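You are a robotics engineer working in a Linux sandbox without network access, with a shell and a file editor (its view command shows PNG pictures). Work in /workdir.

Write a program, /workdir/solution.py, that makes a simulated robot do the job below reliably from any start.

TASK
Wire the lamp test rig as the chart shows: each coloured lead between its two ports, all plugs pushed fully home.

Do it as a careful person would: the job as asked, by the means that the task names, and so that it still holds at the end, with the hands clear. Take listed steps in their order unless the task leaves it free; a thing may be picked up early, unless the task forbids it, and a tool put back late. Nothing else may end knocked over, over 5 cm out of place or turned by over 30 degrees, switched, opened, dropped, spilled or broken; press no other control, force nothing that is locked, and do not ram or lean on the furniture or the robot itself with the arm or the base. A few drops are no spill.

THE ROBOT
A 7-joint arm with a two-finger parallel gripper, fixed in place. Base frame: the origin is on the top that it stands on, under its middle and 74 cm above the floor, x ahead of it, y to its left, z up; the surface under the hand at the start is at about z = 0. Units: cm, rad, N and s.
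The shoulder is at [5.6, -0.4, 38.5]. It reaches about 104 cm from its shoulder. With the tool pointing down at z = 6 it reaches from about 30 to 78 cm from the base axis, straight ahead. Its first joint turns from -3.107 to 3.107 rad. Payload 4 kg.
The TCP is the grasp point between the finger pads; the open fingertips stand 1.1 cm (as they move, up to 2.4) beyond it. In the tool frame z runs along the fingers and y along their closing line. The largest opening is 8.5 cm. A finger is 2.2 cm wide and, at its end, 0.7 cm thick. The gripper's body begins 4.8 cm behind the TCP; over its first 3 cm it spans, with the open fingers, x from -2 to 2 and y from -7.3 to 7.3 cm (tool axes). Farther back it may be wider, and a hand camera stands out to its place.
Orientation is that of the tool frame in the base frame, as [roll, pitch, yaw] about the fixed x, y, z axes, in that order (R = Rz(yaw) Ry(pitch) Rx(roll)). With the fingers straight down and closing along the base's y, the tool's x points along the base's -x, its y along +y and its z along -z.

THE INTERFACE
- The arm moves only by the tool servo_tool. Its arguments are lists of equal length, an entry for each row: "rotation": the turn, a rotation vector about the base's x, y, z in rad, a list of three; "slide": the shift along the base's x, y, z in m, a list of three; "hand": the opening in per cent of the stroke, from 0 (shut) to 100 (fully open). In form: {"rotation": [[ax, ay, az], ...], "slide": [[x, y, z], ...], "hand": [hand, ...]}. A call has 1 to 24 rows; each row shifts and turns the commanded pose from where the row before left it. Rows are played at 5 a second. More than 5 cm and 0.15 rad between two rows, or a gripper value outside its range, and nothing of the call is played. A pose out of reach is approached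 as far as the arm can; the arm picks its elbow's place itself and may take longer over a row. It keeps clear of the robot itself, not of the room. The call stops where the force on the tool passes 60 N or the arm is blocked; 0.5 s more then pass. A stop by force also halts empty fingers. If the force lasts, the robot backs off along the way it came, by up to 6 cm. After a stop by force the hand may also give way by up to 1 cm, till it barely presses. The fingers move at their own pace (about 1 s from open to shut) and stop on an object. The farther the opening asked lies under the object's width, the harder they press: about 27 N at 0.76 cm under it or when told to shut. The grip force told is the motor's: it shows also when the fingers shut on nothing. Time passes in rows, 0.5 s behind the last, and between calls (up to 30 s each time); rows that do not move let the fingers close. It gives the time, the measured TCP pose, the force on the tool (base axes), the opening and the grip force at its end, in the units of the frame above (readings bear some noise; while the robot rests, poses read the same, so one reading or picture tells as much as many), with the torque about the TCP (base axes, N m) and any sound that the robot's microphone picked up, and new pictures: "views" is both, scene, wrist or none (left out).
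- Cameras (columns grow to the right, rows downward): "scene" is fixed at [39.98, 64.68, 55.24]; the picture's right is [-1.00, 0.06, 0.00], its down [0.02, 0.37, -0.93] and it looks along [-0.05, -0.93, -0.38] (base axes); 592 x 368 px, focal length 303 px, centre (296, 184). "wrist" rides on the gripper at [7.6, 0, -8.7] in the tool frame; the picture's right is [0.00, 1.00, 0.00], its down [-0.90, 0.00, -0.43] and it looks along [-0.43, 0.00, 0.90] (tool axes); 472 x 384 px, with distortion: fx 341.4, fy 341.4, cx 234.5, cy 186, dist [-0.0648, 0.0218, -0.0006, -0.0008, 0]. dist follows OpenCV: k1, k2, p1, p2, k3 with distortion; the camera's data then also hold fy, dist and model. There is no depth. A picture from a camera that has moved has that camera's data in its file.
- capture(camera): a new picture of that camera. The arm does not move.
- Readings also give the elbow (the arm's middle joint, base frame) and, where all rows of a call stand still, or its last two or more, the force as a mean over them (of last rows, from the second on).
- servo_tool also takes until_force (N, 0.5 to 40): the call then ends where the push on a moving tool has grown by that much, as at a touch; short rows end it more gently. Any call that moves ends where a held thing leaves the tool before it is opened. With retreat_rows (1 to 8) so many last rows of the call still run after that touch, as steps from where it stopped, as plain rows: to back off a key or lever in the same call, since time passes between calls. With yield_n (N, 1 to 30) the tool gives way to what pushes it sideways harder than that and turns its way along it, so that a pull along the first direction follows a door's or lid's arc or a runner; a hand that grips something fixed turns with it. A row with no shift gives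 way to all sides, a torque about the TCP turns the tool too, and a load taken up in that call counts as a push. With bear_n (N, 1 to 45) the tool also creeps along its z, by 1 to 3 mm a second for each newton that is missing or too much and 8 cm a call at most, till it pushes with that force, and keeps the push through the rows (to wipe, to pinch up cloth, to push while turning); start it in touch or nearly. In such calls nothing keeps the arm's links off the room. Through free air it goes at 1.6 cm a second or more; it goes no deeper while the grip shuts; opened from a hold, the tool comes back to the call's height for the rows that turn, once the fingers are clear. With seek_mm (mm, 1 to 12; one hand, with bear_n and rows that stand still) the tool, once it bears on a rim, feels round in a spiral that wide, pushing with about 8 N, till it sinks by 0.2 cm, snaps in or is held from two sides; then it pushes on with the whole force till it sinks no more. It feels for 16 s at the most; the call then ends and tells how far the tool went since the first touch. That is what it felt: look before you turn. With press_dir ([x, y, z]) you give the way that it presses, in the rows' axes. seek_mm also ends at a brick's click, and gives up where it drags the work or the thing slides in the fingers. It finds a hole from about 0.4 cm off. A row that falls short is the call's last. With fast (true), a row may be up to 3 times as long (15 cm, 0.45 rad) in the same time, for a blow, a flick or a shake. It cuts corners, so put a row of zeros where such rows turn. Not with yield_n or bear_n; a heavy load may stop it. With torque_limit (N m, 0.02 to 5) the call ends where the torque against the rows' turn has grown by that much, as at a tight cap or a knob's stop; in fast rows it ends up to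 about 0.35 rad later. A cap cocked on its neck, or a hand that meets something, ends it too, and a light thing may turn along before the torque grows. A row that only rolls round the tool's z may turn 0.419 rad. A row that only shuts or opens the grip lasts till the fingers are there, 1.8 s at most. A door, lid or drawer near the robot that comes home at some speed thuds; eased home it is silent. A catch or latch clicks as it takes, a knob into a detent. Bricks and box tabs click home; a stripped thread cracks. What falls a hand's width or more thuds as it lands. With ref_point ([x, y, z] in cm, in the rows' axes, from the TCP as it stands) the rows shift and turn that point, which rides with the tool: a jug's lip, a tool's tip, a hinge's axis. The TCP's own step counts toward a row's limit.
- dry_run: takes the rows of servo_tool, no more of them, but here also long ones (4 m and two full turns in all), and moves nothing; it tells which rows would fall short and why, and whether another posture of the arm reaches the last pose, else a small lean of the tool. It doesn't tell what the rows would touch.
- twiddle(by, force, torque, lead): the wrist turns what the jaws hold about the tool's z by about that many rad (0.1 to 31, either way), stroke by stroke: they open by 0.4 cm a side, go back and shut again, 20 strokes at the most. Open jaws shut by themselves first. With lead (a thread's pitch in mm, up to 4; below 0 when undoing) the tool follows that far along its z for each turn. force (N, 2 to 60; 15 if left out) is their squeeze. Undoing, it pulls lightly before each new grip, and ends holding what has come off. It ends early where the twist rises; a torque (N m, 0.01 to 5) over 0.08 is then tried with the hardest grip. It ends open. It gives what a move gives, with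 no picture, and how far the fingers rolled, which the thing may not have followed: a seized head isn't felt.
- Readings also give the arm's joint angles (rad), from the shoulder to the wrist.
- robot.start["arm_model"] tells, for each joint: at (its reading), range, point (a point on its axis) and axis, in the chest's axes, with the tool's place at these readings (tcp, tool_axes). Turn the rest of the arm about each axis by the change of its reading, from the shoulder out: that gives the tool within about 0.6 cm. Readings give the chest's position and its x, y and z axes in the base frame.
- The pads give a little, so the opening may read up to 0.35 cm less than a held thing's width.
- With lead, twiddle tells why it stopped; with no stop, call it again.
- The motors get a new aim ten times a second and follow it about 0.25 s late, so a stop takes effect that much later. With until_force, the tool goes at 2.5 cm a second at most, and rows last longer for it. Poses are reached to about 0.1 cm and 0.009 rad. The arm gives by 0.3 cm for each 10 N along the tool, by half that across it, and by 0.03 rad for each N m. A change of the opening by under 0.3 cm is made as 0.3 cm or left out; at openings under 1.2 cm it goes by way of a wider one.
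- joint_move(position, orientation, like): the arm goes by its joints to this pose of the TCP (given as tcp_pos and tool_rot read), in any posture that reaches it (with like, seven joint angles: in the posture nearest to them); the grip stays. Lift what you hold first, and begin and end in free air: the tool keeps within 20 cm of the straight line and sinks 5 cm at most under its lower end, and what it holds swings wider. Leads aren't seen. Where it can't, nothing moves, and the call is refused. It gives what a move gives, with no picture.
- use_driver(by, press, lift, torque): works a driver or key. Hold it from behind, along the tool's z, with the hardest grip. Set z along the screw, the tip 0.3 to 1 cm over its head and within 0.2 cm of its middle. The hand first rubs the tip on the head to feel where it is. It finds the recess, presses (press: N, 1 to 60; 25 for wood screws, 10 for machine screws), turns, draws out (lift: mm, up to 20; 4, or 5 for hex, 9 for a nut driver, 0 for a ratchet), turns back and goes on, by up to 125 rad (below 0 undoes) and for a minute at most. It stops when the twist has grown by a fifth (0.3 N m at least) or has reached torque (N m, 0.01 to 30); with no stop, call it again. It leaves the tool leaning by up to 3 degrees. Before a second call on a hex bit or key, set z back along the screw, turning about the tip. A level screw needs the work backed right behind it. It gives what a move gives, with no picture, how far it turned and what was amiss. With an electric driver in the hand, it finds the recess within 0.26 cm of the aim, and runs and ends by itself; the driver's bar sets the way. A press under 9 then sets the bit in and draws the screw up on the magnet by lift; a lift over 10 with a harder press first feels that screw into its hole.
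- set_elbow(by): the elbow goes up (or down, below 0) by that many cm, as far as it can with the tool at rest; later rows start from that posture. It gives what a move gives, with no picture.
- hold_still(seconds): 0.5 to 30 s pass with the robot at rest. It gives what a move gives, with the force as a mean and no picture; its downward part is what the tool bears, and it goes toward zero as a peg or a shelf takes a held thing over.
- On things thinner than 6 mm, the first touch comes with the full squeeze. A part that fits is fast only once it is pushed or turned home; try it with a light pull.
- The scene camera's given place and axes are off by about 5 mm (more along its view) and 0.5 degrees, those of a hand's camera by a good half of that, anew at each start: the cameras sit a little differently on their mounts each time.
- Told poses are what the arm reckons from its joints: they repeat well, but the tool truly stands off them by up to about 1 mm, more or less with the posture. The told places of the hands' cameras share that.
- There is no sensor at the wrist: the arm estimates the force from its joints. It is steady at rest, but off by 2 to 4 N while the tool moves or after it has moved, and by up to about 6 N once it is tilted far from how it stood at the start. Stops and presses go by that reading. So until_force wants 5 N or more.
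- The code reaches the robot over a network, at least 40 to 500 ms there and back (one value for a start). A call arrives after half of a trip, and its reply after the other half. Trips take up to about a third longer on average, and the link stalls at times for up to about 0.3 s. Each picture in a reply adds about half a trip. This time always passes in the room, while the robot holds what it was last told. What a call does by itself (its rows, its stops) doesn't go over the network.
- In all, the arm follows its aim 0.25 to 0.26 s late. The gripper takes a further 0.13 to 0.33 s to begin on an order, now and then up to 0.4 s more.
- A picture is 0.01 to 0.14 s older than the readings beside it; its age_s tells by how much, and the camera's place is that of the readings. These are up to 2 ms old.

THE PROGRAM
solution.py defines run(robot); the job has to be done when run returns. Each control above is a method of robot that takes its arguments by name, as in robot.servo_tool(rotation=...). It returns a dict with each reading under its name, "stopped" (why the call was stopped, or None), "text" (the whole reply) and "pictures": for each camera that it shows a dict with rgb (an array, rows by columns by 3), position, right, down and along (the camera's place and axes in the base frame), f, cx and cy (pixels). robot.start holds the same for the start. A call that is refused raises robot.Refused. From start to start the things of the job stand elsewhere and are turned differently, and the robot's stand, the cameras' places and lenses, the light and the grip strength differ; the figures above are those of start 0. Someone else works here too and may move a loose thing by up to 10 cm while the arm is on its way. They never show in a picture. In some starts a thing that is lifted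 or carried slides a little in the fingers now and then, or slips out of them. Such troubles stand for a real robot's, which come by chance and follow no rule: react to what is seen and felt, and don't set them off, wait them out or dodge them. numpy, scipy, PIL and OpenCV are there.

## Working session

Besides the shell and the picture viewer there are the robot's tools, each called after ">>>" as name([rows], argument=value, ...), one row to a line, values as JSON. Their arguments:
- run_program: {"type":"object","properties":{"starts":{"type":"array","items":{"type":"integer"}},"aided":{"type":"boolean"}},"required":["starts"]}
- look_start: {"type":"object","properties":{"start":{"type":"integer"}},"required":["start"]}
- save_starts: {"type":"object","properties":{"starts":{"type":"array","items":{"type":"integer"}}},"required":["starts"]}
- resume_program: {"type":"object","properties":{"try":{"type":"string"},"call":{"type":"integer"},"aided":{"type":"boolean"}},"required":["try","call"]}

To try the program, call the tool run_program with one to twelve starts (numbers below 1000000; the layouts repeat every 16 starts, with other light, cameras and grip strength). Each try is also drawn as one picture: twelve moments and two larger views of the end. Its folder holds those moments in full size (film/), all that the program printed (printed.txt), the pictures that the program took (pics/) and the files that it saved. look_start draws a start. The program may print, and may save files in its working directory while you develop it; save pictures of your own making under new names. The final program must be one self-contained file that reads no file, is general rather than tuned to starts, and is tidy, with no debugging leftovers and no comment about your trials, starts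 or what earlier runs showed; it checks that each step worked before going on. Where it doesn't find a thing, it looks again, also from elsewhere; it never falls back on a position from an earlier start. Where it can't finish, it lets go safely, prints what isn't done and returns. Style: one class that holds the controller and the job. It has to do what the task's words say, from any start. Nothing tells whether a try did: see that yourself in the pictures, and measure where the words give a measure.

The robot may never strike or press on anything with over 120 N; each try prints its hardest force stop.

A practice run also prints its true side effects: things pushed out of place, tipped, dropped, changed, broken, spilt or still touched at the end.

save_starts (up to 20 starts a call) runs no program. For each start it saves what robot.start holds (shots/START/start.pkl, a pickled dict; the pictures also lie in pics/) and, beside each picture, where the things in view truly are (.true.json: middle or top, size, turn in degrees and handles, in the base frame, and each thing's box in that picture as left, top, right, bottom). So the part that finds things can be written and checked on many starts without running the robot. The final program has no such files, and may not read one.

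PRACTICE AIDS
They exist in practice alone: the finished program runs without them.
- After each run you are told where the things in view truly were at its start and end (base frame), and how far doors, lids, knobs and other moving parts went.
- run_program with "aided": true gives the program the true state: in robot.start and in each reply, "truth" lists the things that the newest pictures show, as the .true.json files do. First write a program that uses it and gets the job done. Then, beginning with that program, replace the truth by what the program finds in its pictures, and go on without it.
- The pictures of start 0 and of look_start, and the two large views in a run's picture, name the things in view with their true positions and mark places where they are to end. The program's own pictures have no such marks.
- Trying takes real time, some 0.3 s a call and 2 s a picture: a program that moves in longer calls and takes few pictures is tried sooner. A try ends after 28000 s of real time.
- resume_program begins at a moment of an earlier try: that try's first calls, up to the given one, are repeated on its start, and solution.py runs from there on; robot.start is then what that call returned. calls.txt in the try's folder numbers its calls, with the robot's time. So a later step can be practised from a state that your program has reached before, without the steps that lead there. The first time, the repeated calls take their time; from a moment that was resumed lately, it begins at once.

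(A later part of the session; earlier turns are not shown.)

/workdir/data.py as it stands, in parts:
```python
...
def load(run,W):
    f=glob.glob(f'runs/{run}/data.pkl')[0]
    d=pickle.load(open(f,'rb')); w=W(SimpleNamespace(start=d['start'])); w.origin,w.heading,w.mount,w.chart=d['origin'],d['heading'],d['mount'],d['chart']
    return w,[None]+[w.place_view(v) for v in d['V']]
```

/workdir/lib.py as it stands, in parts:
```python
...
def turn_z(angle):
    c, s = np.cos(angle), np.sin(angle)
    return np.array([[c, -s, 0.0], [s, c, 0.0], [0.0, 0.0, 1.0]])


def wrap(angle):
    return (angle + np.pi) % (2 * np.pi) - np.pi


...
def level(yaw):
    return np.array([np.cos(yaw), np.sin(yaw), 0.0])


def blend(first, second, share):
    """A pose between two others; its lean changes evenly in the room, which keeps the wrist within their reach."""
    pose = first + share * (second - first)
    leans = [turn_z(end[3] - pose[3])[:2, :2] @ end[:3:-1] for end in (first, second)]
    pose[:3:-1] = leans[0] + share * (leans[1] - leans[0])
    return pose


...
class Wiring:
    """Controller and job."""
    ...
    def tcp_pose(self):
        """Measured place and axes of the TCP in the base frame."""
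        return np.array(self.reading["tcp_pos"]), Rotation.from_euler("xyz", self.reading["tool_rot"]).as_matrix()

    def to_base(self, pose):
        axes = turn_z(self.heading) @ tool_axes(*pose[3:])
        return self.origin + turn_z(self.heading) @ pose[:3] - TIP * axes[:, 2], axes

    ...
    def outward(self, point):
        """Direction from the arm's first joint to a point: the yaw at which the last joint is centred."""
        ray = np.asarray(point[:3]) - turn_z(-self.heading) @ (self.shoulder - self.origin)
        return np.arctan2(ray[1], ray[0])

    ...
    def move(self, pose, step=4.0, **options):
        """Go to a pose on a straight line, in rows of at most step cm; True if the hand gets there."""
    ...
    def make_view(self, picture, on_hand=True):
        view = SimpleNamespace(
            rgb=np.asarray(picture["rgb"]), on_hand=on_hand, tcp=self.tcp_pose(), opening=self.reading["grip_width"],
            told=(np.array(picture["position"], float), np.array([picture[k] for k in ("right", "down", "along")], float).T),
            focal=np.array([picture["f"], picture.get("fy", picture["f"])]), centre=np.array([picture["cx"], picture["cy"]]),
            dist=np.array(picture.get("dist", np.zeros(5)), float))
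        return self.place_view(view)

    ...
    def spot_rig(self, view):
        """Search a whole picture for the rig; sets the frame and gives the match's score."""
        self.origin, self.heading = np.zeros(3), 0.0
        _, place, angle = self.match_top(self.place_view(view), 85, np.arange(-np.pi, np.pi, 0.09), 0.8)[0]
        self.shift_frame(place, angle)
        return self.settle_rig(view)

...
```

```bash
cd /workdir && cat src/70_insert.py src/80_job.py src/dev_run.py src/dev_proud.py src/dev_pull.py src/dev_t.py build.sh
```

```text
    # ------------------------------------------------------------------ plugging in

    @staticmethod
    def socket_pose(port, held, gap):
        """The pose that has the held plug level and its pin's tip gap in front of a port."""
        middle = np.array([gap + PIN + BODY / 2, PORT_Y[port], PORT_Z])
        turn = -held[3], -held[4], 0.0
        return np.array([*(middle - hand_axes(*turn) @ held[:3]), *turn])

    def give(self, point, force):
        """Shift of a point and turn of the tool, in the base frame, as the joints yield to a force there."""
        model = self.robot.start["arm_model"]
        turn, shift, columns = np.eye(3), np.array(self.reading["chest position"], float), []
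        for pivot, axis, rest, angle in zip(model["point"], model["axis"], model["at"], self.reading["joint angles"]):
            columns.append([*np.cross(turn @ axis, point - turn @ pivot - shift) / 100, *turn @ axis])
            joint = Rotation.from_rotvec(np.multiply(axis, angle - rest)).as_matrix()
            turn, shift = turn @ joint, shift + turn @ (pivot - joint @ pivot)
        jacobian = np.transpose(columns)
        twist = jacobian @ (JOINT_GIVE * (force @ jacobian[:3]))
        return 100 * twist[:3], twist[3:]

    def press(self, line, held, force):
        """Push along the port's axis with about this force, aiming off by as much as the arm will yield."""
        place, axes = self.to_base(np.array([self.pose()[0], *line[1:]]))
        inward = -turn_z(self.heading) @ EX
        pin = place + axes @ (FINGERS_DOWN @ held[:3] + TIP * EZ) + inward * (BODY / 2 + PIN / 2)
        shift, turn = self.give(pin, force * inward)
        turn = Rotation.from_rotvec(turn).as_matrix()
        self.play([(pin + shift + turn @ (place - pin), turn @ axes)], rest=2)
        return self.reading["force"] @ -inward

    def feel_for_hole(self, port, held):
        """Let the pin find the hole by touch; gives the plug's place in the hand, corrected by where the hole was."""
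        self.aim = self.tcp_pose()
        self.play([self.aim], rest=2, bear_n=9, seek_mm=5, press_dir=(-turn_z(self.heading) @ EX).tolist())
        self.aim, pose = self.tcp_pose(), self.pose()
        plug = Rotation.from_euler("ZYX", held[3:]).as_matrix()
        pin = pose[:3] + hand_axes(*pose[3:]) @ (held[:3] - (BODY / 2 + PIN - 0.4) * plug[:, 0])
        self.log("seek", pin - [0, PORT_Y[port], PORT_Z], self.reading["stopped"])
        return held + [*(plug @ [0, PORT_Y[port] - pin[1], PORT_Z - pin[2]]), 0, 0, 0]

    def push_home(self, port, held):
        """Push harder and harder until the plug snaps home; True if it does."""
        line, self.heard = self.socket_pose(port, held, 0.0), ""
        self.trace = []  # log
        for force in (6, 8, 11, 14, 17, 20, 22, 24, 26, 28, 30):
            felt = self.press(line, held, force)
            depth = line[0] - self.pose()[0]
            self.trace.append(f"{force}:{felt:.0f}/{depth:.2f}")  # log
            if "snap" in self.heard or felt > 24 or depth > PIN + 0.3 or (force >= 11 and depth < 0.4):
                break
        home = "snap" in self.heard
        if home:
            self.press(line, held, 18)
        self.log(" ".join(self.trace), self.pose() - line, self.reading["force"])
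        self.press(line, held, 0)
        self.log("HOME" if home else "MISS", self.pose() - line, self.reading["force"])
        return home

    def leave_port(self):
        self.grip(READY_OPENING)
        self.move(self.pose() + [0.8, 0, 0, 0, 0, 0], step=0.4, until_force=9)
        self.let_go()

    def plug_in(self, port, held):
        """Carry the held plug to its port, push it home and let go; False if it is not home."""
        front = self.socket_pose(port, held, 2.0)
        if not (self.lift(CARRY_HEIGHT) and self.creep([*front[:2], CARRY_HEIGHT, *front[3:]], step=1.0)):
            return False
        self.creep(front, step=0.8, rest=2)
        for attempt in range(3):
            held = self.measure_carried(held)
            if held is None or not self.can_plug(port, held):
                return False
            self.creep(self.socket_pose(port, held, 0.6), step=0.5, rest=2)
            self.move(self.socket_pose(port, held, -0.3), step=0.15, until_force=6, rest=2)
            if attempt:
                held = self.feel_for_hole(port, held)
            if self.push_home(port, held):
                self.leave_port()
                return True
            self.move(self.socket_pose(port, held, 2.0), step=0.3, until_force=30, rest=2)
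        return False

    def reseat(self, port, gap):
        """Grip a plug that stands out of its port by gap and push it home."""
        held = np.array([-0.4, 0, 0.45, 0, -0.04, 0])
        pose = self.socket_pose(port, held, gap - PIN)
        self.log("reseat", port, gap)
        self.opening = READY_OPENING
        if self.visit(self.backed(pose, 1.8), rest=1):
            self.move(pose, step=0.25, until_force=6, rest=1)
        if self.pose()[2] < pose[2] + 0.4:
            self.grip(0.0)
            if self.holds(PLUG_RADIUS):
                self.push_home(port, held + [0, 0, pose[2] - self.pose()[2], 0, 0, 0])
        self.leave_port()

    def inspect(self, ports):
        """Look at the plugs in these ports: how far each stands out. Those that are not there are struck off."""
        gaps = np.arange(-0.3, 1.5, 0.03)
        scores, votes = {port: 0 for port in ports}, {port: [] for port in ports}
        for y in BOX_PITCH * np.arange(-2, 3):
            near = [port for port in ports if abs(PORT_Y[port] - y) < 0.8 * BOX_PITCH]
            if not near:
                continue
            view = self.look(self.vantage(np.array([2.0, y, PORT_Z]), 25, 0, 0.3))
            self.log("inspect")
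            match, plan = self.edge_matcher(view, np.zeros(6)), self.map_bench(view, PORT_Z)
            for port in near:
                plugs = np.array(list(product(gaps + PORT_RIM + BODY / 2, PORT_Y[port] + np.array([-0.05, 0, 0.05]),
                                              [PORT_Z], [0], [0], (-0.3, -0.1, 0.1, 0.3))))
                scores[port] += match(plugs).reshape(len(gaps), -1).max(axis=1)
                votes[port].append(self.shows(plan, self.filled[port], [2.0, PORT_Y[port], PORT_Z], 0.0))
        for port in ports:
            if not any(votes[port]):
                self.log("absent", port)
                del self.filled[port]
        self.log("gaps", {port: round(float(gaps[np.argmax(scores[port])]), 2) for port in ports})
        return {port: gaps[np.argmax(scores[port])] for port in ports if port in self.filled}

    # ------------------------------------------------------------------ the job

    def open_ports(self, colour):
        return [port for port in self.chart[colour] if port not in self.filled]

    def survey(self):
        """Plan view of the bench with its loose plugs; while some are missing, it looks from more places."""
        plan = None
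        for x, y, distance, slant in ((10, 0, 48, 0.08), (5, -12, 32, 0.5), (5, 12, 32, 0.5),
                                      (12, -22, 38, 0), (12, 22, 38, 0)):
            pose = self.vantage(np.array([x, y, 0.0]), distance, 0, slant)
            if plan is None or self.reachable(pose):
                plan = self.scan(self.look(pose), plan)
            if len(plan.plugs) + len(self.filled) == len(PORT_Y):
                break
        return plan

    def choose(self, plan):
        """The next plug and its port: finish a begun lead, else clear the bench from the rig outward."""
        def urgency(plug):
            first, second = self.chart[plug.colour]
            long_loop = abs(PORT_Y[first] - PORT_Y[second]) < 10 and plug.place[0] > 6
            begun = len(self.open_ports(plug.colour)) == 1
            return plug.place[0] + 10 * long_loop - 30 * begun + 5 * self.setbacks[plug.colour]

        colour = min(plan.plugs, key=urgency).colour
        ports = self.open_ports(colour)
        ends = sorted((plug for plug in plan.plugs if plug.colour == colour), key=lambda plug: plug.place[1])
        if len(ends) == 1:
            return ends[0], min(ports, key=lambda port: abs(PORT_Y[port] - ends[0].place[1]))
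        ease = [2 if self.plugging_grasp(plan, end, port) else 1 if self.shifting_grasp(plan, end)
                else 0 if self.rolling_pose(plan, end) is not None else -1 for end, port in zip(ends, ports)]

        def merit(k):
            """The end that is easier to take; the other is to be dragged along only if that does it good."""
            span = np.linalg.norm(ends[1 - k].place[:2] - [8, PORT_Y[ports[k]]])
            return 15 * ease[k] + (span if ease[1 - k] < 2 or PORT_Y[ports[1]] - PORT_Y[ports[0]] < 10 else -span)

        k = max((0, 1), key=merit)
        return ends[k], ports[k]

    def close_in(self, wide, plug):
        """Plan view from close above a plug, from several sides if need be, and the plug in it; None if it is gone."""
        for yaw, slant in ((self.outward(plug.place), 0.0), (0.0, 0.35), (plug.yaw, 0.3)):
            pose = self.vantage(plug.place, 24, yaw, slant)
            if slant == 0 or self.reachable(pose):
                plan = self.scan(self.look(pose), wide, plug.place)
                for other in plan.plugs:
                    if other.colour == plug.colour and np.linalg.norm(other.place - plug.place) < 3:
                        return plan, other
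        return plan, plug if self.shows(plan, plug.colour, plug.place, plug.yaw) else None

    def advance(self, wide):
        """Put one plug into its port, or else move it to where it can be taken better."""
        plug, port = self.choose(wide)
        self.setbacks[plug.colour] += 1
        plan, plug = self.close_in(wide, plug)
        if plug is None:
            self.log("lost")
            return
        self.log("==", plug.colour, port, plug.place, plug.yaw, plug.score)
        grasp = self.plugging_grasp(plan, plug, port) or self.shifting_grasp(plan, plug)
        if grasp is None:
            if not (self.pull_cable(plan, plug) or self.roll_out(plan, plug)):
                self.log("stuck")
                self.setbacks[plug.colour] += 8
                self.failed_grasps = []
            return
        self.log("grasp", np.array(grasp.option), grasp.depth)
        if not self.take(grasp):
            return
        shift, turn = grasp.option[:2]
        held = self.measure_taken(plug) if turn == 0 and abs(shift) < 1 else None
        if held is None or not self.can_plug(port, held):
            self.park(plan, grasp)
        elif self.plug_in(port, held):
            self.filled[port] = plug.colour
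        elif self.holds(PLUG_RADIUS):
            self.park(plan, grasp)
        else:  # The plug has left the fingers, and may be hanging in its port.
            self.log("dropped", self.pose(), self.reading["grip_width"])
            self.let_go()
            self.filled[port] = plug.colour
            self.secure([port])
        if port in self.filled:
            self.setbacks, self.failed_grasps = dict.fromkeys(self.chart, 0), []

    def draw_out(self, plan):
        """Pull a plug that is out of sight into the open; False if no cable offers a hold."""
        for colour in sorted(self.chart, key=self.setbacks.get):
            plug = self.hidden_plug(plan, colour) if self.open_ports(colour) else None
            if plug is not None:
                self.log("hidden", colour, plug.place, plug.yaw)
                self.setbacks[colour] += 1
                spot = plug.place + 5 * level(plug.yaw)
                if self.pull_cable(self.scan(self.look(self.vantage(spot, 26, self.outward(spot), 0.0)), plan, spot), plug):
                    return True
        return False

    def secure(self, ports):
        """Check the plugs in these ports, and push home any that stand out."""
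        for pushes in range(4):
            gaps = self.inspect([port for port in ports if port in self.filled])
            self.proud = [port for port, gap in gaps.items() if gap > MAX_GAP]
            if pushes == 3 or not self.proud:
                break
            for port in self.proud:
                self.reseat(port, gaps[port])

    def wire(self):
        """Plug in whatever lies loose until all ports are filled and checked, or nothing more can be done."""
        self.grip(READY_OPENING)
        for _ in range(MAX_STEPS):
            plan, count = self.survey(), len(self.filled)
            if plan.plugs:
                self.advance(plan)
                continue
            self.secure(list(self.filled))
            if len(self.filled) == len(PORT_Y) or (len(self.filled) == count and not self.draw_out(plan)):
                return
        self.secure(list(self.filled))

    def withdraw(self):
        """Lay down whatever is still held, and take the hand clear."""
        if self.opening == 0 and self.holds(PLUG_RADIUS):
            self.creep(self.pose() * [1, 1, 0, 1, 1, 1] + [0, 0, 0.4, 0, 0, 0], force=7, step=1.0)
            self.let_go()
        self.rise(CLEAR_HEIGHT + 6)

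    def report(self):
        faults = [f"the {colour} lead is not in {PORT_NAMES[port]}" for colour in self.chart for port in self.open_ports(colour)]
        faults += [f"the plug in {PORT_NAMES[port]} is not fully home" for port in self.proud]
        if self.chart and not faults:
            print("Done: all leads are wired as the chart shows, and all plugs are home.")
        else:
            print("Not done:", "; ".join(faults) or "no lead is wired")

    def run(self):
        try:
            if not self.find_rig():
                print("The rig was not found.")
            elif not self.learn_chart():
                print("The chart could not be read.")
            elif not any(self.calibrate() for _ in range(2)):
                print("The ports could not be measured.")
            else:
                self.wire()
        except self.robot.Refused as refusal:
            print("The arm refused a move:", refusal)
        self.withdraw()
        self.log("filled", self.filled)
        self.report()

    def log(self, *a):
        s = " ".join(f"{x:.2f}" if isinstance(x, (float, np.floating)) else str(x) for x in a)
        with open("log.txt", "a") as f: f.write(f"[{self.reading['t']:.0f} #{len(VIEWS)}] {s}\n")
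        pass

    def held_truth(self, held):
        T = self.reading.get("truth")
        if not T: return ""
        T = T["things"] if isinstance(T, dict) else T
        place, axes = self.tcp_pose()
        P = [(FINGERS_DOWN @ (axes.T @ (np.array(t["centre"]) - place) - TIP * EZ), t) for t in T if "banana" in t["name"]]
        if not P: return ""
        p, t = min(P, key=lambda x: np.linalg.norm(x[0]))
        c = held[:3] + Rotation.from_euler('ZYX', held[3:]).apply([-.3, 0, 0])
        return f"err {c - p} tilt {np.degrees(-held[4] - self.pose()[4]):.1f} vs {90 - t['tilt']}"


import pickle, traceback
np.set_printoptions(precision=2, suppress=True, linewidth=200)
VIEWS = []
_make = Wiring.make_view
def _spy(self, picture, on_hand=True):
    v = _make(self, picture, on_hand); v.truth = self.reading.get("truth"); v.filled = dict(self.filled); v.t = self.reading["t"]; VIEWS.append(v); return v
Wiring.make_view = _spy
_play = Wiring.play
def _spy2(self, *a, **k):
    ok = _play(self, *a, **k)
    if not ok: self.log("   STOP", self.reading["stopped"][:90], self.pose(), self.reading["force"])
    return ok
Wiring.play = _spy2
def run(robot):
    w = Wiring(robot)
    try:
        w.run()
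    finally:
        pickle.dump(dict(V=VIEWS, origin=w.origin, heading=w.heading, mount=w.mount, chart=w.chart, start={k: v for k, v in robot.start.items() if k != "pictures"}), open("data.pkl", "wb"))

_rng = np.random.default_rng()
_press = Wiring.press
_push = Wiring.push_home
def _lazy(self, port, held, by_touch):
    if _rng.random() > 0.25: return _push(self, port, held, by_touch)
    line = self.socket_pose(port, held, 0.0)
    self.creep(self.socket_pose(port, held, 0.6), step=0.5, rest=2)
    self.move(self.socket_pose(port, held, -0.3), step=0.15, until_force=6, rest=2)
    for force in (6, 8, 11, 14)[:_rng.integers(2, 5)]:
        self.press(line, held, force)
    self.press(line, held, 0)
    self.log("PROUD", port, line[0] - self.pose()[0])
    return True
Wiring.push_home = _lazy

_push = Wiring.push_home
class Stop(Exception): pass
def _test(self, port, held):
    ok = _push(self, port, held)
    line = self.socket_pose(port, held, 0.0)
    for top in (6, 8, 10, 12, 14, 16, 19):
        self.heard = ""
        f = self.press(line, held, -top); d = line[0] - self.pose()[0]
        self.play([self.aim], rest=8)
        self.press(line, held, 0)
        print(top, round(f, 1), round(d, 2), "rest", round(line[0] - self.pose()[0], 2), self.heard, self.held_truth(held)[:30])
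    raise Stop
Wiring.push_home = _test
_run = run
def run(robot):
    try: _run(robot)
    except Stop: pass

def run(robot):
    w = Wiring(robot); cam = np.array(robot.start["pictures"]["scene"]["position"]); print(cam)
    for place in ([50, -10, 55], [55, 15, 50]):
        for target in ([0, 30, 75], cam + [-5, -5, 10]):
            d = np.array(target) - place; d = d / np.linalg.norm(d)
            best = None
            for up in (1, -1):
                right = np.cross(d, up * EZ); right /= np.linalg.norm(right); down = np.cross(d, right)
                axes = np.c_[right, down, d] @ np.array([[0, 1, 0], [-.9, 0, -.43], [-.43, 0, .9]])
                try:
                    w.reading = robot.joint_move(position=place, orientation=Rotation.from_matrix(axes).as_euler("xyz").tolist())
                except robot.Refused as e:
                    print("refused", place, up); continue
                w.aim = w.tcp_pose(); v = w.picture(); cv2.imwrite(f"up{len(VIEWS)}.png", v.rgb[::up, ::up, ::-1]); break
    pickle.dump(VIEWS, open("views.pkl", "wb"))
#!/bin/bash
# usage: build.sh [extra tail files]
cd /workdir; cat src/[0-8]*.py > lib.py; cat lib.py "${@:-src/90_run.py}" > solution.py
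```

View /workdir/runs/025_start0/up1.png

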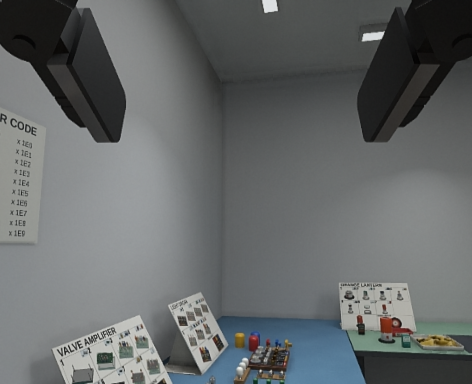

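View /workdir/runs/025_start0/up2.png

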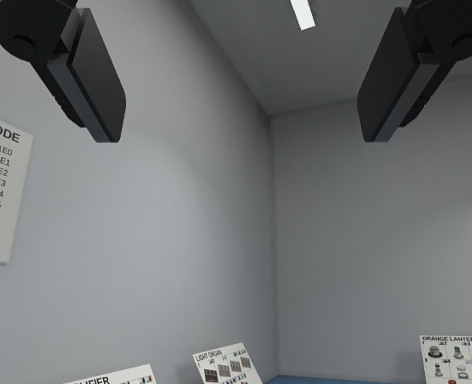

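View /workdir/runs/025_start0/film.png

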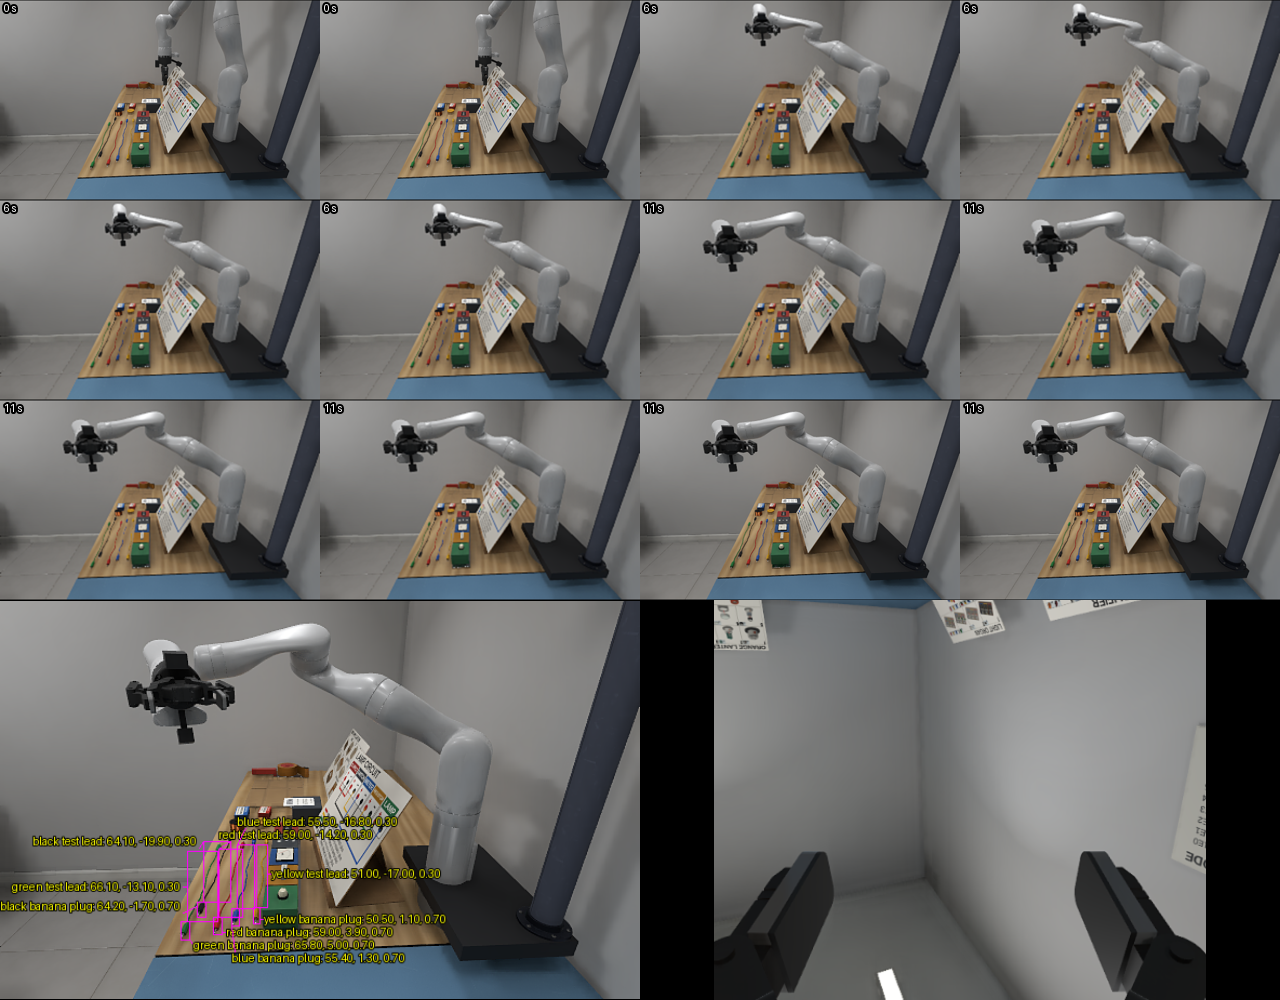

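```bash
cd /workdir && cat runs/025_start0/printed.txt; cat runs/024_start6/printed.txt | cut -c1-400 | head -40; cat runs/023_start6/printed.txt | cut -c1-400 | head -30; cat runs/022_start6/log.txt | head -30; ls runs/022_start6/film; cat kin.py
```

```text
[39.98 64.68 55.24]
refused [50, -10, 55] 1
refused [50, -10, 55] -1
refused [50, -10, 55] 1
refused [55, 15, 50] 1
refused [55, 15, 50] -1
refused [55, 15, 50] 1
start [-34.11   7.66  25.43   2.36   0.    -0.  ] [ 2.57  0.4   0.48  1.84 -0.22  0.95  1.15] elbow [-42.43 -16.55  77.11] []
up [-34.04   7.63  39.99   2.36  -0.    -0.  ] [ 2.59  0.25  0.5   1.54 -0.12  1.38  1.05] elbow [-41.39 -22.49  79.2 ] []
1 True [-29.07   6.75  39.96   2.07  -0.     0.  ] [ 2.69  0.29  0.81  1.54 -0.21  1.4   0.98] elbow [-42.88 -21.    78.7 ] []
2 True [-24.07   5.65  39.99   1.77  -0.     0.  ] [ 2.72  0.37  1.08  1.53 -0.33  1.44  0.93] elbow [-44.25 -18.11  77.51] []
3 True [-19.06   4.82  40.04   1.48  -0.     0.  ] [ 2.66  0.48  1.29  1.49 -0.47  1.51  0.88] elbow [-44.58 -13.43  75.42] []
4 True [-13.97   3.75  39.92   1.18  -0.    -0.  ] [ 2.55  0.67  1.52  1.43 -0.67  1.65  0.85] elbow [-43.62  -6.81  71.21] []
5 False [-12.85   3.6   39.99   1.11  -0.    -0.01] [ 2.52  0.69  1.54  1.41 -0.69  1.67  0.82] elbow [-42.85  -5.87  70.48] ["out of reach, approached as far as the arm can: row 1 (row 1: the arm would meet the robot's body; short by 0.5 cm and 0.035 rad)"]
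would fall short: row 1 (row 1: the arm would meet the robot's body; short by 19.1 cm and 1.1 rad; another posture of the arm reaches the last pose)
The ports could not be measured.
Not done: the red lead is not in supply +; the red lead is not in switch +; the black lead is not in supply -; the black lead is not in meter -; the yellow lead is not in switch -; the yellow lead is not in resistor +; the blue lead is not in meter +; the blue lead is not in lamp -; the green lead is not in resistor -; the green lead is not in lamp +
00_0s.png
01_0s.png
02_0s.png
03_0s.png
04_0s.png
05_0s.png
06_2s.png
07_2s.png
08_2s.png
09_2s.png
10_2s.png
11_2s.png
import numpy as np
from scipy.spatial.transform import Rotation as Rot
class Arm:
    def __init__(s,start):
        m=start['arm_model']; s.q0=np.array(m['at']); s.pt=np.array(m['point'],float); s.ax=np.array(m['axis'],float); s.ax/=np.linalg.norm(s.ax,axis=1,keepdims=True)
        s.tcp=np.array(m['tcp'],float); s.R0=np.array(m['tool_axes']).T; s.c=np.array(start['chest position']); s.range=np.array(m['range'])
    def fk(s,q):
        R=np.eye(3); t=np.zeros(3); P=[];A=[]
        for i in range(7):
            P.append(R@s.pt[i]+t); A.append(R@s.ax[i])
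            Ri=Rot.from_rotvec(s.ax[i]*(q[i]-s.q0[i])).as_matrix()
            t=t+R@(s.pt[i]-Ri@s.pt[i]); R=R@Ri
        return R@s.tcp+t+s.c,R@s.R0,np.array(P)+s.c,np.array(A)
    def jac(s,q,at=None):
        p,R,P,A=s.fk(q); at=p if at is None else at
        return np.vstack([np.cross(A,at-P).T/100,A.T])cat: runs/022_start6/log.txt: No such file or directory
```

```bash
cd /workdir && cat > src/dev_t.py <<'EOF'

def run(robot):
    w = Wiring(robot)
    v = w.make_view(robot.start["pictures"]["scene"], on_hand=False)
    print("spot", w.spot_rig(v), w.origin, w.heading)
    def show(tag):
        r = w.reading
        print(tag, np.array(r["tcp_pos"]), np.array(r["joint angles"]), np.array(r["elbow"]), r["stopped"])
    show("start")
    w.move(w.pose() + [0, 0, 40 - w.pose()[2], 0, 0, 0]); show("up")
    def jm(pose, like=True):
        place, axes = w.to_base(pose)
        posture = [wrap(w.heading + w.outward(pose)), 0.6, 0, 1.3, 0, 1.2, wrap(pose[3] - w.outward(pose))]
        try:
            w.reading = robot.joint_move(position=place.tolist(), orientation=Rotation.from_matrix(axes).as_euler("xyz").tolist(), **({"like": posture} if like else {}))
            w.aim = w.tcp_pose(); show("ok"); return True
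        except robot.Refused as e:
            print("refused", str(e)[:300]); return False
    goal = np.array([6.0, 0, 40, 0, 0, 0])
    if jm(goal): return
    hub = turn_z(-w.heading) @ (w.shoulder - w.origin)
    here = w.pose(); b0, b1 = w.outward(here), w.outward(goal)
    r0, r1 = np.linalg.norm((here[:3] - hub)[:2]), np.linalg.norm((goal[:3] - hub)[:2])
    for s in (0.25, 0.5, 0.75, 1.0):
        b, r = b0 + s * (b1 - b0), r0 + s * (r1 - r0)
        pose = np.array([*(hub + r * level(b))[:2], 40, here[3] + s * (goal[3] - here[3]), 0, 0])
        print(s, pose); jm(pose)
EOF
./build.sh src/dev_base.py src/dev_t.py
```

```text
(no output)
```

>>> run_program(starts=[6])

```text
start 6: the program ran to its end; ended at 3 s after 6 calls; force stops 0; side effects: none; picture: runs/026_start6/film.png
truly, at the start (base frame, cm): red test lead middle [16.4, 60.0, 0.3]; red banana plug middle [29.2, 47.1, 0.7], turned 57.0 degrees; red banana plug middle [3.5, 72.8, 0.7], turned 51.0 degrees; yellow test lead middle [13.3, 52.9, 0.3]; yellow banana plug middle [25.7, 39.7, 0.7], turned -127.0 degrees; yellow banana plug middle [0.8, 66.1, 0.7], turned 10.0 degrees; green test lead middle [24.2, 63.9, 0.3]; green banana plug middle [37.0, 51.0, 0.7], turned 22.0 degrees; green banana plug middle [11.4, 76.8, 0.7], turned -7.0 degrees; blue test lead middle [15.2, 55.7, 0.3]; blue banana plug middle [27.6, 42.5, 0.7], turned -126.0 degrees; blue banana plug middle [2.8, 69.0, 0.7], turned -127.0 degrees; black test lead middle [23.3, 59.3, 0.3]; black banana plug middle [36.1, 46.4, 0.7], turned 22.0 degrees; black banana plug middle [10.5, 72.2, 0.7], turned -7.0 degrees; wiring chart middle [-5.9, 37.9, 15.4], turned 135.0 degrees
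truly, at the end (base frame, cm): red test lead middle [16.4, 60.0, 0.3]; red banana plug middle [29.2, 47.1, 0.7], turned 57.0 degrees; red banana plug middle [3.5, 72.8, 0.7], turned 51.0 degrees; yellow test lead middle [13.3, 52.9, 0.3]; yellow banana plug middle [25.7, 39.7, 0.7], turned -127.0 degrees; yellow banana plug middle [0.8, 66.1, 0.7], turned 10.0 degrees; green test lead middle [24.2, 63.9, 0.3]; green banana plug middle [37.0, 51.0, 0.7], turned 22.0 degrees; green banana plug middle [11.4, 76.8, 0.7], turned -7.0 degrees; blue test lead middle [15.2, 55.7, 0.3]; blue banana plug middle [27.6, 42.5, 0.7], turned -126.0 degrees; blue banana plug middle [2.8, 69.0, 0.7], turned -127.0 degrees; black test lead middle [23.3, 59.3, 0.3]; black banana plug middle [36.1, 46.4, 0.7], turned 22.0 degrees; black banana plug middle [10.5, 72.2, 0.7], turned -7.0 degrees; wiring chart middle [-5.9, 37.9, 15.4], turned 135.0 degrees
spot 0.7954388856887817 [10.89 51.17  0.  ] 0.7784073464102006
start [-18.78  32.67  27.83] [ 2.57  0.4   0.48  1.84 -0.22  0.95  1.15] [-7.7   9.6  77.11] None
up [-18.73  32.7   42.39] [ 2.59  0.25  0.5   1.54 -0.12  1.38  1.05] [-2.79  6.1  79.2 ] None
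refused it found no way there; nothing moved
0.25 [-24.74   9.31  40.     1.77   0.     0.  ]
refused it found no way there; nothing moved
0.5 [-14.58   8.74  40.     1.18   0.     0.  ]
refused it found no way there; nothing moved
0.75 [-4.13  5.68 40.    0.59  0.    0.  ]
refused it found no way there; nothing moved
1.0 [ 6.  0. 40.  0.  0.  0.]
refused it found no way there; nothing moved
```

View /workdir/runs/026_start6/film.png

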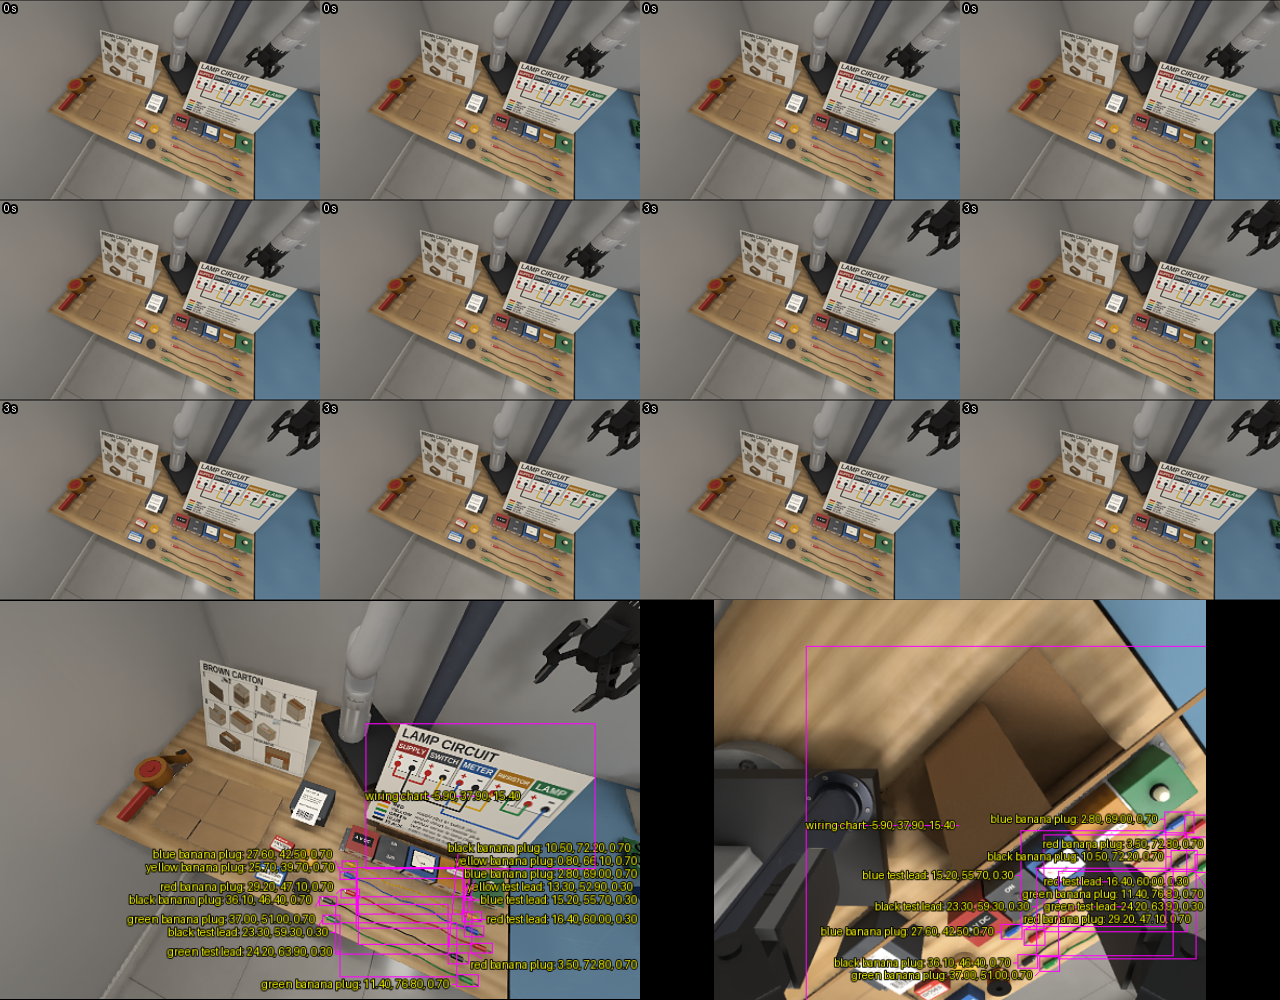

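```bash
cd /workdir && python -c "
import pickle,numpy as np
np.set_printoptions(precision=2,suppress=True,linewidth=200)
for k in range(48):
    s=pickle.load(open(f'shots/{k}/start.pkl','rb'))
    print(k,k%16,np.array(s['tcp_pos']),np.array(s['tool_rot']),np.array(s['joint angles']),np.array(s['pictures']['scene']['position']))
"
```

```text
0 0 [ 31.39 -29.03  29.22] [-3.14  0.    3.14] [-0.81  0.31  0.06  1.88 -0.02  0.95 -2.26] [39.98 64.68 55.24]
1 1 [37.71 39.2  29.28] [ 3.14  0.   -3.14] [ 0.79  0.56 -0.15  1.47  0.09  1.11  2.18] [21.91 50.11 71.05]
2 2 [ 36.94 -31.69  33.77] [-3.14  0.    3.14] [-0.75  0.38  0.07  1.61 -0.03  1.15 -2.31] [40.03 64.68 71.22]
3 3 [46.   29.91 32.82] [-3.14  0.    3.14] [ 0.47  0.53 -0.27  1.42  0.15  1.21  2.38] [39.99 49.91 71.03]
4 4 [44.3  25.   38.13] [3.14 0.   3.14] [ 0.28  0.41 -0.45  1.46  0.18  1.31  2.4 ] [40.22 64.82 55.15]
5 5 [54.36 13.24 33.64] [-3.14  0.   -3.14] [-0.21  0.66 -0.85  1.38  0.49  1.32  2.48] [21.95 49.77 71.11]
6 6 [-18.78  32.67  27.83] [ 3.14  0.   -3.14] [ 2.57  0.4   0.48  1.84 -0.22  0.95  1.15] [39.94 49.85 71.06]
7 7 [17.01 42.69 34.62] [-3.14  0.   -3.14] [ 1.25  0.37 -0.09  1.6   0.04  1.18  1.79] [39.81 65.06 71.08]
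8 8 [31.33 33.61 36.17] [-3.14  0.   -3.14] [ 0.84  0.31 -0.12  1.63  0.04  1.2   2.18] [ 5.17 50.04 71.06]
9 9 [-8.92 48.36 29.03] [-3.14  0.   -3.14] [ 1.74  0.58 -0.22  1.46  0.13  1.11  1.17] [39.84 65.04 71.05]
10 10 [16.2  41.07 31.75] [3.14 0.   3.14] [ 1.22  0.36 -0.14  1.71  0.06  1.07  1.76] [39.81 49.97 55.07]
11 11 [ 4.29 47.74 31.08] [ 3.14  0.   -3.14] [ 1.5   0.49 -0.16  1.54  0.09  1.12  1.46] [21.91 64.99 70.84]
12 12 [ 9.03 45.08 27.42] [-3.14  0.   -3.14] [ 1.38  0.48 -0.17  1.69  0.09  0.98  1.55] [ 5.01 64.82 55.07]
13 13 [35.17 24.44 34.44] [3.14 0.   3.14] [ 0.46  0.26 -0.29  1.79  0.08  1.11  2.36] [22.09 49.78 55.11]
14 14 [31.95 32.06 32.61] [-3.14  0.    3.14] [ 0.8   0.33 -0.12  1.73  0.04  1.08  2.21] [39.92 49.93 71.03]
15 15 [47.31 26.8  32.9 ] [ 3.14  0.   -3.14] [ 0.31  0.54 -0.43  1.44  0.23  1.21  2.38] [22.   64.86 71.04]
16 0 [ 53.48 -13.35  31.97] [3.14 0.   3.14] [ 0.25  0.61  0.88  1.49 -0.48  1.26 -2.45] [ 40.21 -64.87  71.12]
17 1 [17.88 42.35 37.57] [-3.14  0.   -3.14] [ 1.22  0.35 -0.11  1.54  0.04  1.26  1.81] [39.76 64.9  55.13]
18 2 [50.13  7.84 38.13] [3.14 0.   3.14] [-0.55  0.7  -1.34  1.48  0.68  1.5   2.35] [ 40.07 -64.7   55.2 ]
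19 3 [45.54 27.14 27.68] [-3.14  0.   -3.14] [ 0.38  0.55 -0.34  1.58  0.2   1.04  2.37] [ 5.15 50.15 71.09]
20 4 [15.26 43.35 33.18] [ 3.14 -0.    3.14] [ 1.25  0.39 -0.15  1.62  0.06  1.13  1.72] [40.01 49.87 71.04]
21 5 [ 44.93 -30.47  35.77] [ 3.14  0.   -3.14] [-0.45  0.48  0.35  1.4  -0.17  1.29 -2.33] [40.07 49.71 55.18]
22 6 [-1.06 49.26 31.66] [ 3.14  0.   -3.14] [ 1.64  0.52 -0.12  1.46  0.07  1.16  1.38] [21.87 64.93 71.04]
23 7 [27.7  35.44 36.28] [ 3.14  0.   -3.14] [ 0.95  0.3  -0.09  1.65  0.03  1.2   2.09] [39.86 49.95 71.05]
24 8 [-8.77 45.03 37.6 ] [3.14 0.   3.14] [ 1.68  0.44 -0.31  1.42  0.14  1.31  1.14] [39.8  50.08 71.08]
25 9 [-6.02 46.35 33.86] [-3.14  0.    3.14] [ 1.72  0.47 -0.16  1.48  0.08  1.2   1.25] [21.96 49.91 71.03]
26 10 [32.39 43.55 29.61] [-3.14 -0.    3.14] [ 0.93  0.57 -0.16  1.44  0.09  1.13  2.04] [ 5.12 49.99 71.03]
27 11 [-3.91 49.24 28.66] [-3.14  0.   -3.14] [ 1.68  0.57 -0.14  1.49  0.09  1.09  1.3 ] [22.   64.84 71.05]
28 12 [30.57 34.95 27.89] [-3.14  0.   -3.14] [ 0.86  0.42 -0.13  1.76  0.07  0.96  2.12] [40.07 64.79 55.09]
29 13 [17.64 42.43 33.1 ] [-3.14  0.    3.14] [ 1.22  0.38 -0.11  1.63  0.05  1.13  1.8 ] [ 40.03 -49.71  71.17]
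30 14 [ 0.83 47.06 35.7 ] [-3.14  0.   -3.14] [ 1.62  0.43 -0.09  1.46  0.04  1.24  1.43] [39.74 64.97 55.13]
31 15 [11.3  44.62 28.47] [3.14 0.   3.14] [ 1.36  0.46 -0.13  1.68  0.07  1.    1.63] [ 5.   64.94 71.02]
32 0 [ 38.85 -28.03  33.33] [-3.14  0.   -3.14] [-0.57  0.36  0.19  1.66 -0.07  1.13 -2.36] [39.87 49.78 71.13]
33 1 [35.12 35.83 35.14] [ 3.14  0.   -3.14] [ 0.79  0.41 -0.15  1.52  0.06  1.22  2.2 ] [21.94 64.85 71.05]
34 2 [54.39 -0.59 31.62] [ 3.14  0.   -3.14] [ 0.72  0.87  1.46  1.54 -0.87  1.51 -2.38] [ 40.16 -49.88  71.07]
35 3 [37.29 39.55 31.44] [-3.14 -0.   -3.14] [ 0.81  0.55 -0.15  1.43  0.08  1.17  2.18] [ 5.15 64.97 71.04]
36 4 [26.39 37.14 30.92] [ 3.14  0.   -3.14] [ 0.98  0.38 -0.12  1.73  0.05  1.04  2.03] [40.06 64.79 55.09]
37 5 [44.27 13.75 33.34] [-3.14  0.   -3.14] [-0.23  0.42 -0.81  1.72  0.33  1.15  2.47] [ 22.11 -49.75  71.14]
38 6 [ 0.22 44.67 29.85] [-3.14  0.   -3.14] [ 1.6   0.45 -0.14  1.65  0.07  1.05  1.38] [22.04 50.03 71.02]
39 7 [39.62 37.17 34.5 ] [-3.14  0.   -3.14] [ 0.88  0.5   0.07  1.39 -0.04  1.25  2.34] [22.08 65.03 71.03]
40 8 [45.3 30.  28. ] [3.14 0.   3.14] [ 0.51  0.56 -0.22  1.52  0.13  1.07  2.38] [ 5.2  65.1  71.09]
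41 9 [25.01 38.59 34.75] [-3.14  0.    3.14] [ 1.06  0.35 -0.07  1.63  0.02  1.16  2.01] [40.   64.82 71.06]
42 10 [19.32 38.37 31.01] [-3.14  0.   -3.13] [ 1.18  0.34 -0.07  1.78  0.03  1.03  1.88] [40.04 49.97 71.02]
43 11 [11.06 51.25 30.14] [-3.14  0.   -3.14] [ 1.38  0.58 -0.15  1.41  0.09  1.16  1.6 ] [39.9  50.24 55.12]
44 12 [51.26 18.05 34.62] [-3.14  0.    3.14] [-0.08  0.59 -0.78  1.42  0.42  1.3   2.42] [ 5.28 49.97 55.15]
45 13 [48.59 21.67 37.21] [-3.14  0.   -3.14] [ 0.12  0.49 -0.56  1.4   0.26  1.32  2.45] [ 22.04 -49.7   55.19]
46 14 [13.6  51.84 31.05] [-3.14  0.    3.14] [ 1.48  0.58  0.09  1.37 -0.05  1.19  1.76] [40.02 64.87 71.03]
47 15 [26.61 44.42 36.92] [-3.14  0.    3.14] [ 1.17  0.46  0.06  1.38 -0.03  1.3   2.03] [39.92 50.07 71.03]
```

```bash
cd /workdir && python - <<'EOF'
s=open('src/dev_t.py').read()
i=s.index('    hub =')
s=s[:i]+'''    for k in range(6):
        w.reading = robot.set_elbow(by=10); w.aim = w.tcp_pose(); show("elbow"); print(w.reading["text"][:200])
        if jm(goal): return
        w.move(blend(w.pose(), goal, 0.2)); show("moved")
        if jm(goal): return
'''
open('src/dev_t.py','w').write(s)
EOF
./build.sh src/dev_base.py src/dev_t.py
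```

```text
(no output)
```

>>> run_program(starts=[6])

```text
start 6: the program ran to its end; ended at 18 s after 26 calls; force stops 0; side effects: none; picture: runs/027_start6/film.png
truly, at the start (base frame, cm): red test lead middle [16.4, 60.0, 0.3]; red banana plug middle [29.2, 47.1, 0.7], turned 57.0 degrees; red banana plug middle [3.5, 72.8, 0.7], turned 51.0 degrees; yellow test lead middle [13.3, 52.9, 0.3]; yellow banana plug middle [25.7, 39.7, 0.7], turned -127.0 degrees; yellow banana plug middle [0.8, 66.1, 0.7], turned 10.0 degrees; green test lead middle [24.2, 63.9, 0.3]; green banana plug middle [37.0, 51.0, 0.7], turned 22.0 degrees; green banana plug middle [11.4, 76.8, 0.7], turned -7.0 degrees; blue test lead middle [15.2, 55.7, 0.3]; blue banana plug middle [27.6, 42.5, 0.7], turned -126.0 degrees; blue banana plug middle [2.8, 69.0, 0.7], turned -127.0 degrees; black test lead middle [23.3, 59.3, 0.3]; black banana plug middle [36.1, 46.4, 0.7], turned 22.0 degrees; black banana plug middle [10.5, 72.2, 0.7], turned -7.0 degrees; wiring chart middle [-5.9, 37.9, 15.4], turned 135.0 degrees
truly, at the end (base frame, cm): red test lead middle [16.4, 60.0, 0.3]; red banana plug middle [29.2, 47.1, 0.7], turned 57.0 degrees; red banana plug middle [3.5, 72.8, 0.7], turned 51.0 degrees; yellow test lead middle [13.3, 52.9, 0.3]; yellow banana plug middle [25.7, 39.7, 0.7], turned -127.0 degrees; yellow banana plug middle [0.8, 66.1, 0.7], turned 10.0 degrees; green test lead middle [24.2, 63.9, 0.3]; green banana plug middle [37.0, 51.0, 0.7], turned 22.0 degrees; green banana plug middle [11.4, 76.8, 0.7], turned -7.0 degrees; blue test lead middle [15.2, 55.7, 0.3]; blue banana plug middle [27.6, 42.5, 0.7], turned -126.0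 degrees; blue banana plug middle [2.8, 69.0, 0.7], turned -127.0 degrees; black test lead middle [23.3, 59.3, 0.3]; black banana plug middle [36.1, 46.4, 0.7], turned 22.0 degrees; black banana plug middle [10.5, 72.2, 0.7], turned -7.0 degrees; wiring chart middle [-5.9, 37.9, 15.4], turned 135.0 degrees
9  6.61 77.99] None
refused it found no way there; nothing moved
elbow [-11.96  37.22  42.42] [ 2.73  0.34  1.    1.53 -0.29  1.43  0.95] [-6.79  6.61 77.99] None
t: 6.8
tcp_pos: [-11.96, 37.22, 42.42]
tool_rot: [-3.14, -0.002, 2.667]
force: [0.7, -0.8, 0.6]
torque: [0.02, 0.17, -0.12]
grip_width: 8.51
grip_force: 0.1
joint angles: [2.726, 0.337, 0.998, 1.532, 
refused it found no way there; nothing moved
moved [-6.52 40.89 42.35] [ 2.67  0.47  1.26  1.49 -0.45  1.5   0.89] [-10.99   9.92  75.71] None
refused it found no way there; nothing moved
elbow [-6.56 40.86 42.35] [ 2.67  0.47  1.26  1.49 -0.45  1.5   0.89] [-10.99   9.8   75.71] None
t: 9.4
tcp_pos: [-6.56, 40.86, 42.35]
tool_rot: [-3.142, -0.002, 2.293]
force: [0.3, -1.4, 0.2]
torque: [0.21, 0.08, -0.04]
grip_width: 8.51
grip_force: 0.1
joint angles: [2.669, 0.471, 1.265, 1.494, 
refused it found no way there; nothing moved
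moved [-2.17 43.79 42.37] [ 2.56  0.62  1.45  1.44 -0.61  1.61  0.82] [-14.11  14.7   72.4 ] None
refused it found no way there; nothing moved
elbow [-2.2  43.77 42.37] [ 2.56  0.62  1.45  1.44 -0.61  1.61  0.82] [-14.11  14.61  72.51] None
t: 12.2
tcp_pos: [-2.2, 43.77, 42.37]
tool_rot: [3.141, -0.001, 1.988]
force: [-1.0, -0.9, 2.1]
torque: [0.07, -0.21, -0.07]
grip_width: 8.51
grip_force: 0.0
joint angles: [2.557, 0.616, 1.447, 1.436,
refused it found no way there; nothing moved
moved [-1.01 44.64 42.32] [ 2.52  0.69  1.54  1.42 -0.69  1.67  0.83] [-15.48  16.69  70.61] None
refused it found no way there; nothing moved
elbow [-1.01 44.63 42.33] [ 2.52  0.69  1.54  1.42 -0.69  1.67  0.83] [-15.48  16.69  70.61] None
t: 14.8
tcp_pos: [-1.01, 44.63, 42.33]
tool_rot: [3.139, -0.002, 1.902]
force: [-0.7, -0.8, 0.4]
torque: [-0.01, -0.17, -0.06]
grip_width: 8.51
grip_force: 0.1
joint angles: [2.524, 0.688, 1.538, 1.41
refused it found no way there; nothing moved
moved [-0.86 44.66 42.33] [ 2.52  0.69  1.54  1.41 -0.69  1.67  0.82] [-15.4   16.8   70.61] None
refused it found no way there; nothing moved
elbow [-0.87 44.66 42.33] [ 2.52  0.69  1.54  1.42 -0.69  1.67  0.82] [-15.49  16.81  70.61] None
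t: 16.9
tcp_pos: [-0.87, 44.66, 42.33]
tool_rot: [3.138, -0.002, 1.894]
force: [-0.3, -0.9, 0.9]
torque: [0.03, -0.14, -0.06]
grip_width: 8.51
grip_force: 0.0
joint angles: [2.52, 0.688, 1.538, 1.415,
refused it found no way there; nothing moved
moved [-0.75 44.71 42.34] [ 2.52  0.69  1.54  1.41 -0.69  1.67  0.82] [-15.41  16.88  70.61] None
refused it found no way there; nothing moved
```

```bash
cd /workdir && head -12 runs/027_start6/printed.txt | cut -c1-200; ls shots/6 shots/6/pics; python -c "
import cv2,numpy as np
a=cv2.imread('shots/6/pics/000_scene.png'); b=cv2.imread('shots/6/pics/000_wrist.png')
c=cv2.imread('runs/027_start6/film/'+sorted(__import__('os').listdir('runs/027_start6/film'))[-1])
print(a.shape,b.shape,c.shape)
H=560
r=lambda x: cv2.resize(x,(int(x.shape[1]*H/x.shape[0]),H))
cv2.imwrite('v/a.png',np.hstack([r(a),r(b)]))
"; cat shots/6/pics/000_scene.json
```

```text
spot 0.7954388856887817 [10.89 51.17  0.  ] 0.7784073464102006
start [-18.78  32.67  27.83] [ 2.57  0.4   0.48  1.84 -0.22  0.95  1.15] [-7.7   9.6  77.11] None
up [-18.7   32.65  42.42] [ 2.61  0.25  0.51  1.54 -0.12  1.38  1.06] [-2.89  6.   79.2 ] None
refused it found no way there; nothing moved
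elbow [-18.7   32.65  42.38] [ 2.61  0.25  0.51  1.54 -0.12  1.39  1.06] [-2.89  6.   79.2 ] None
t: 3.3
tcp_pos: [-18.7, 32.65, 42.38]
tool_rot: [3.14, 0.0, -3.142]
force: [1.1, -1.1, 0.0]
torque: [0.15, 0.15, -0.3]
grip_width: 8.51
grip_force: 0.0
shots/6:
pics
start.pkl

shots/6/pics:
000_scene.json
000_scene.png
000_scene.true.json
000_wrist.json
000_wrist.png
000_wrist.true.json
(368, 592, 3) (384, 472, 3) (400, 640, 3)
{"position": [39.94, 49.85, 71.06], "right": [-0.9177, 0.3973, 0.0], "down": [0.3521, 0.8133, -0.4632], "along": [-0.1841, -0.4251, -0.8862], "f": 210.4, "cx": 296.0, "cy": 184.0, "age_s": 0.097}
```

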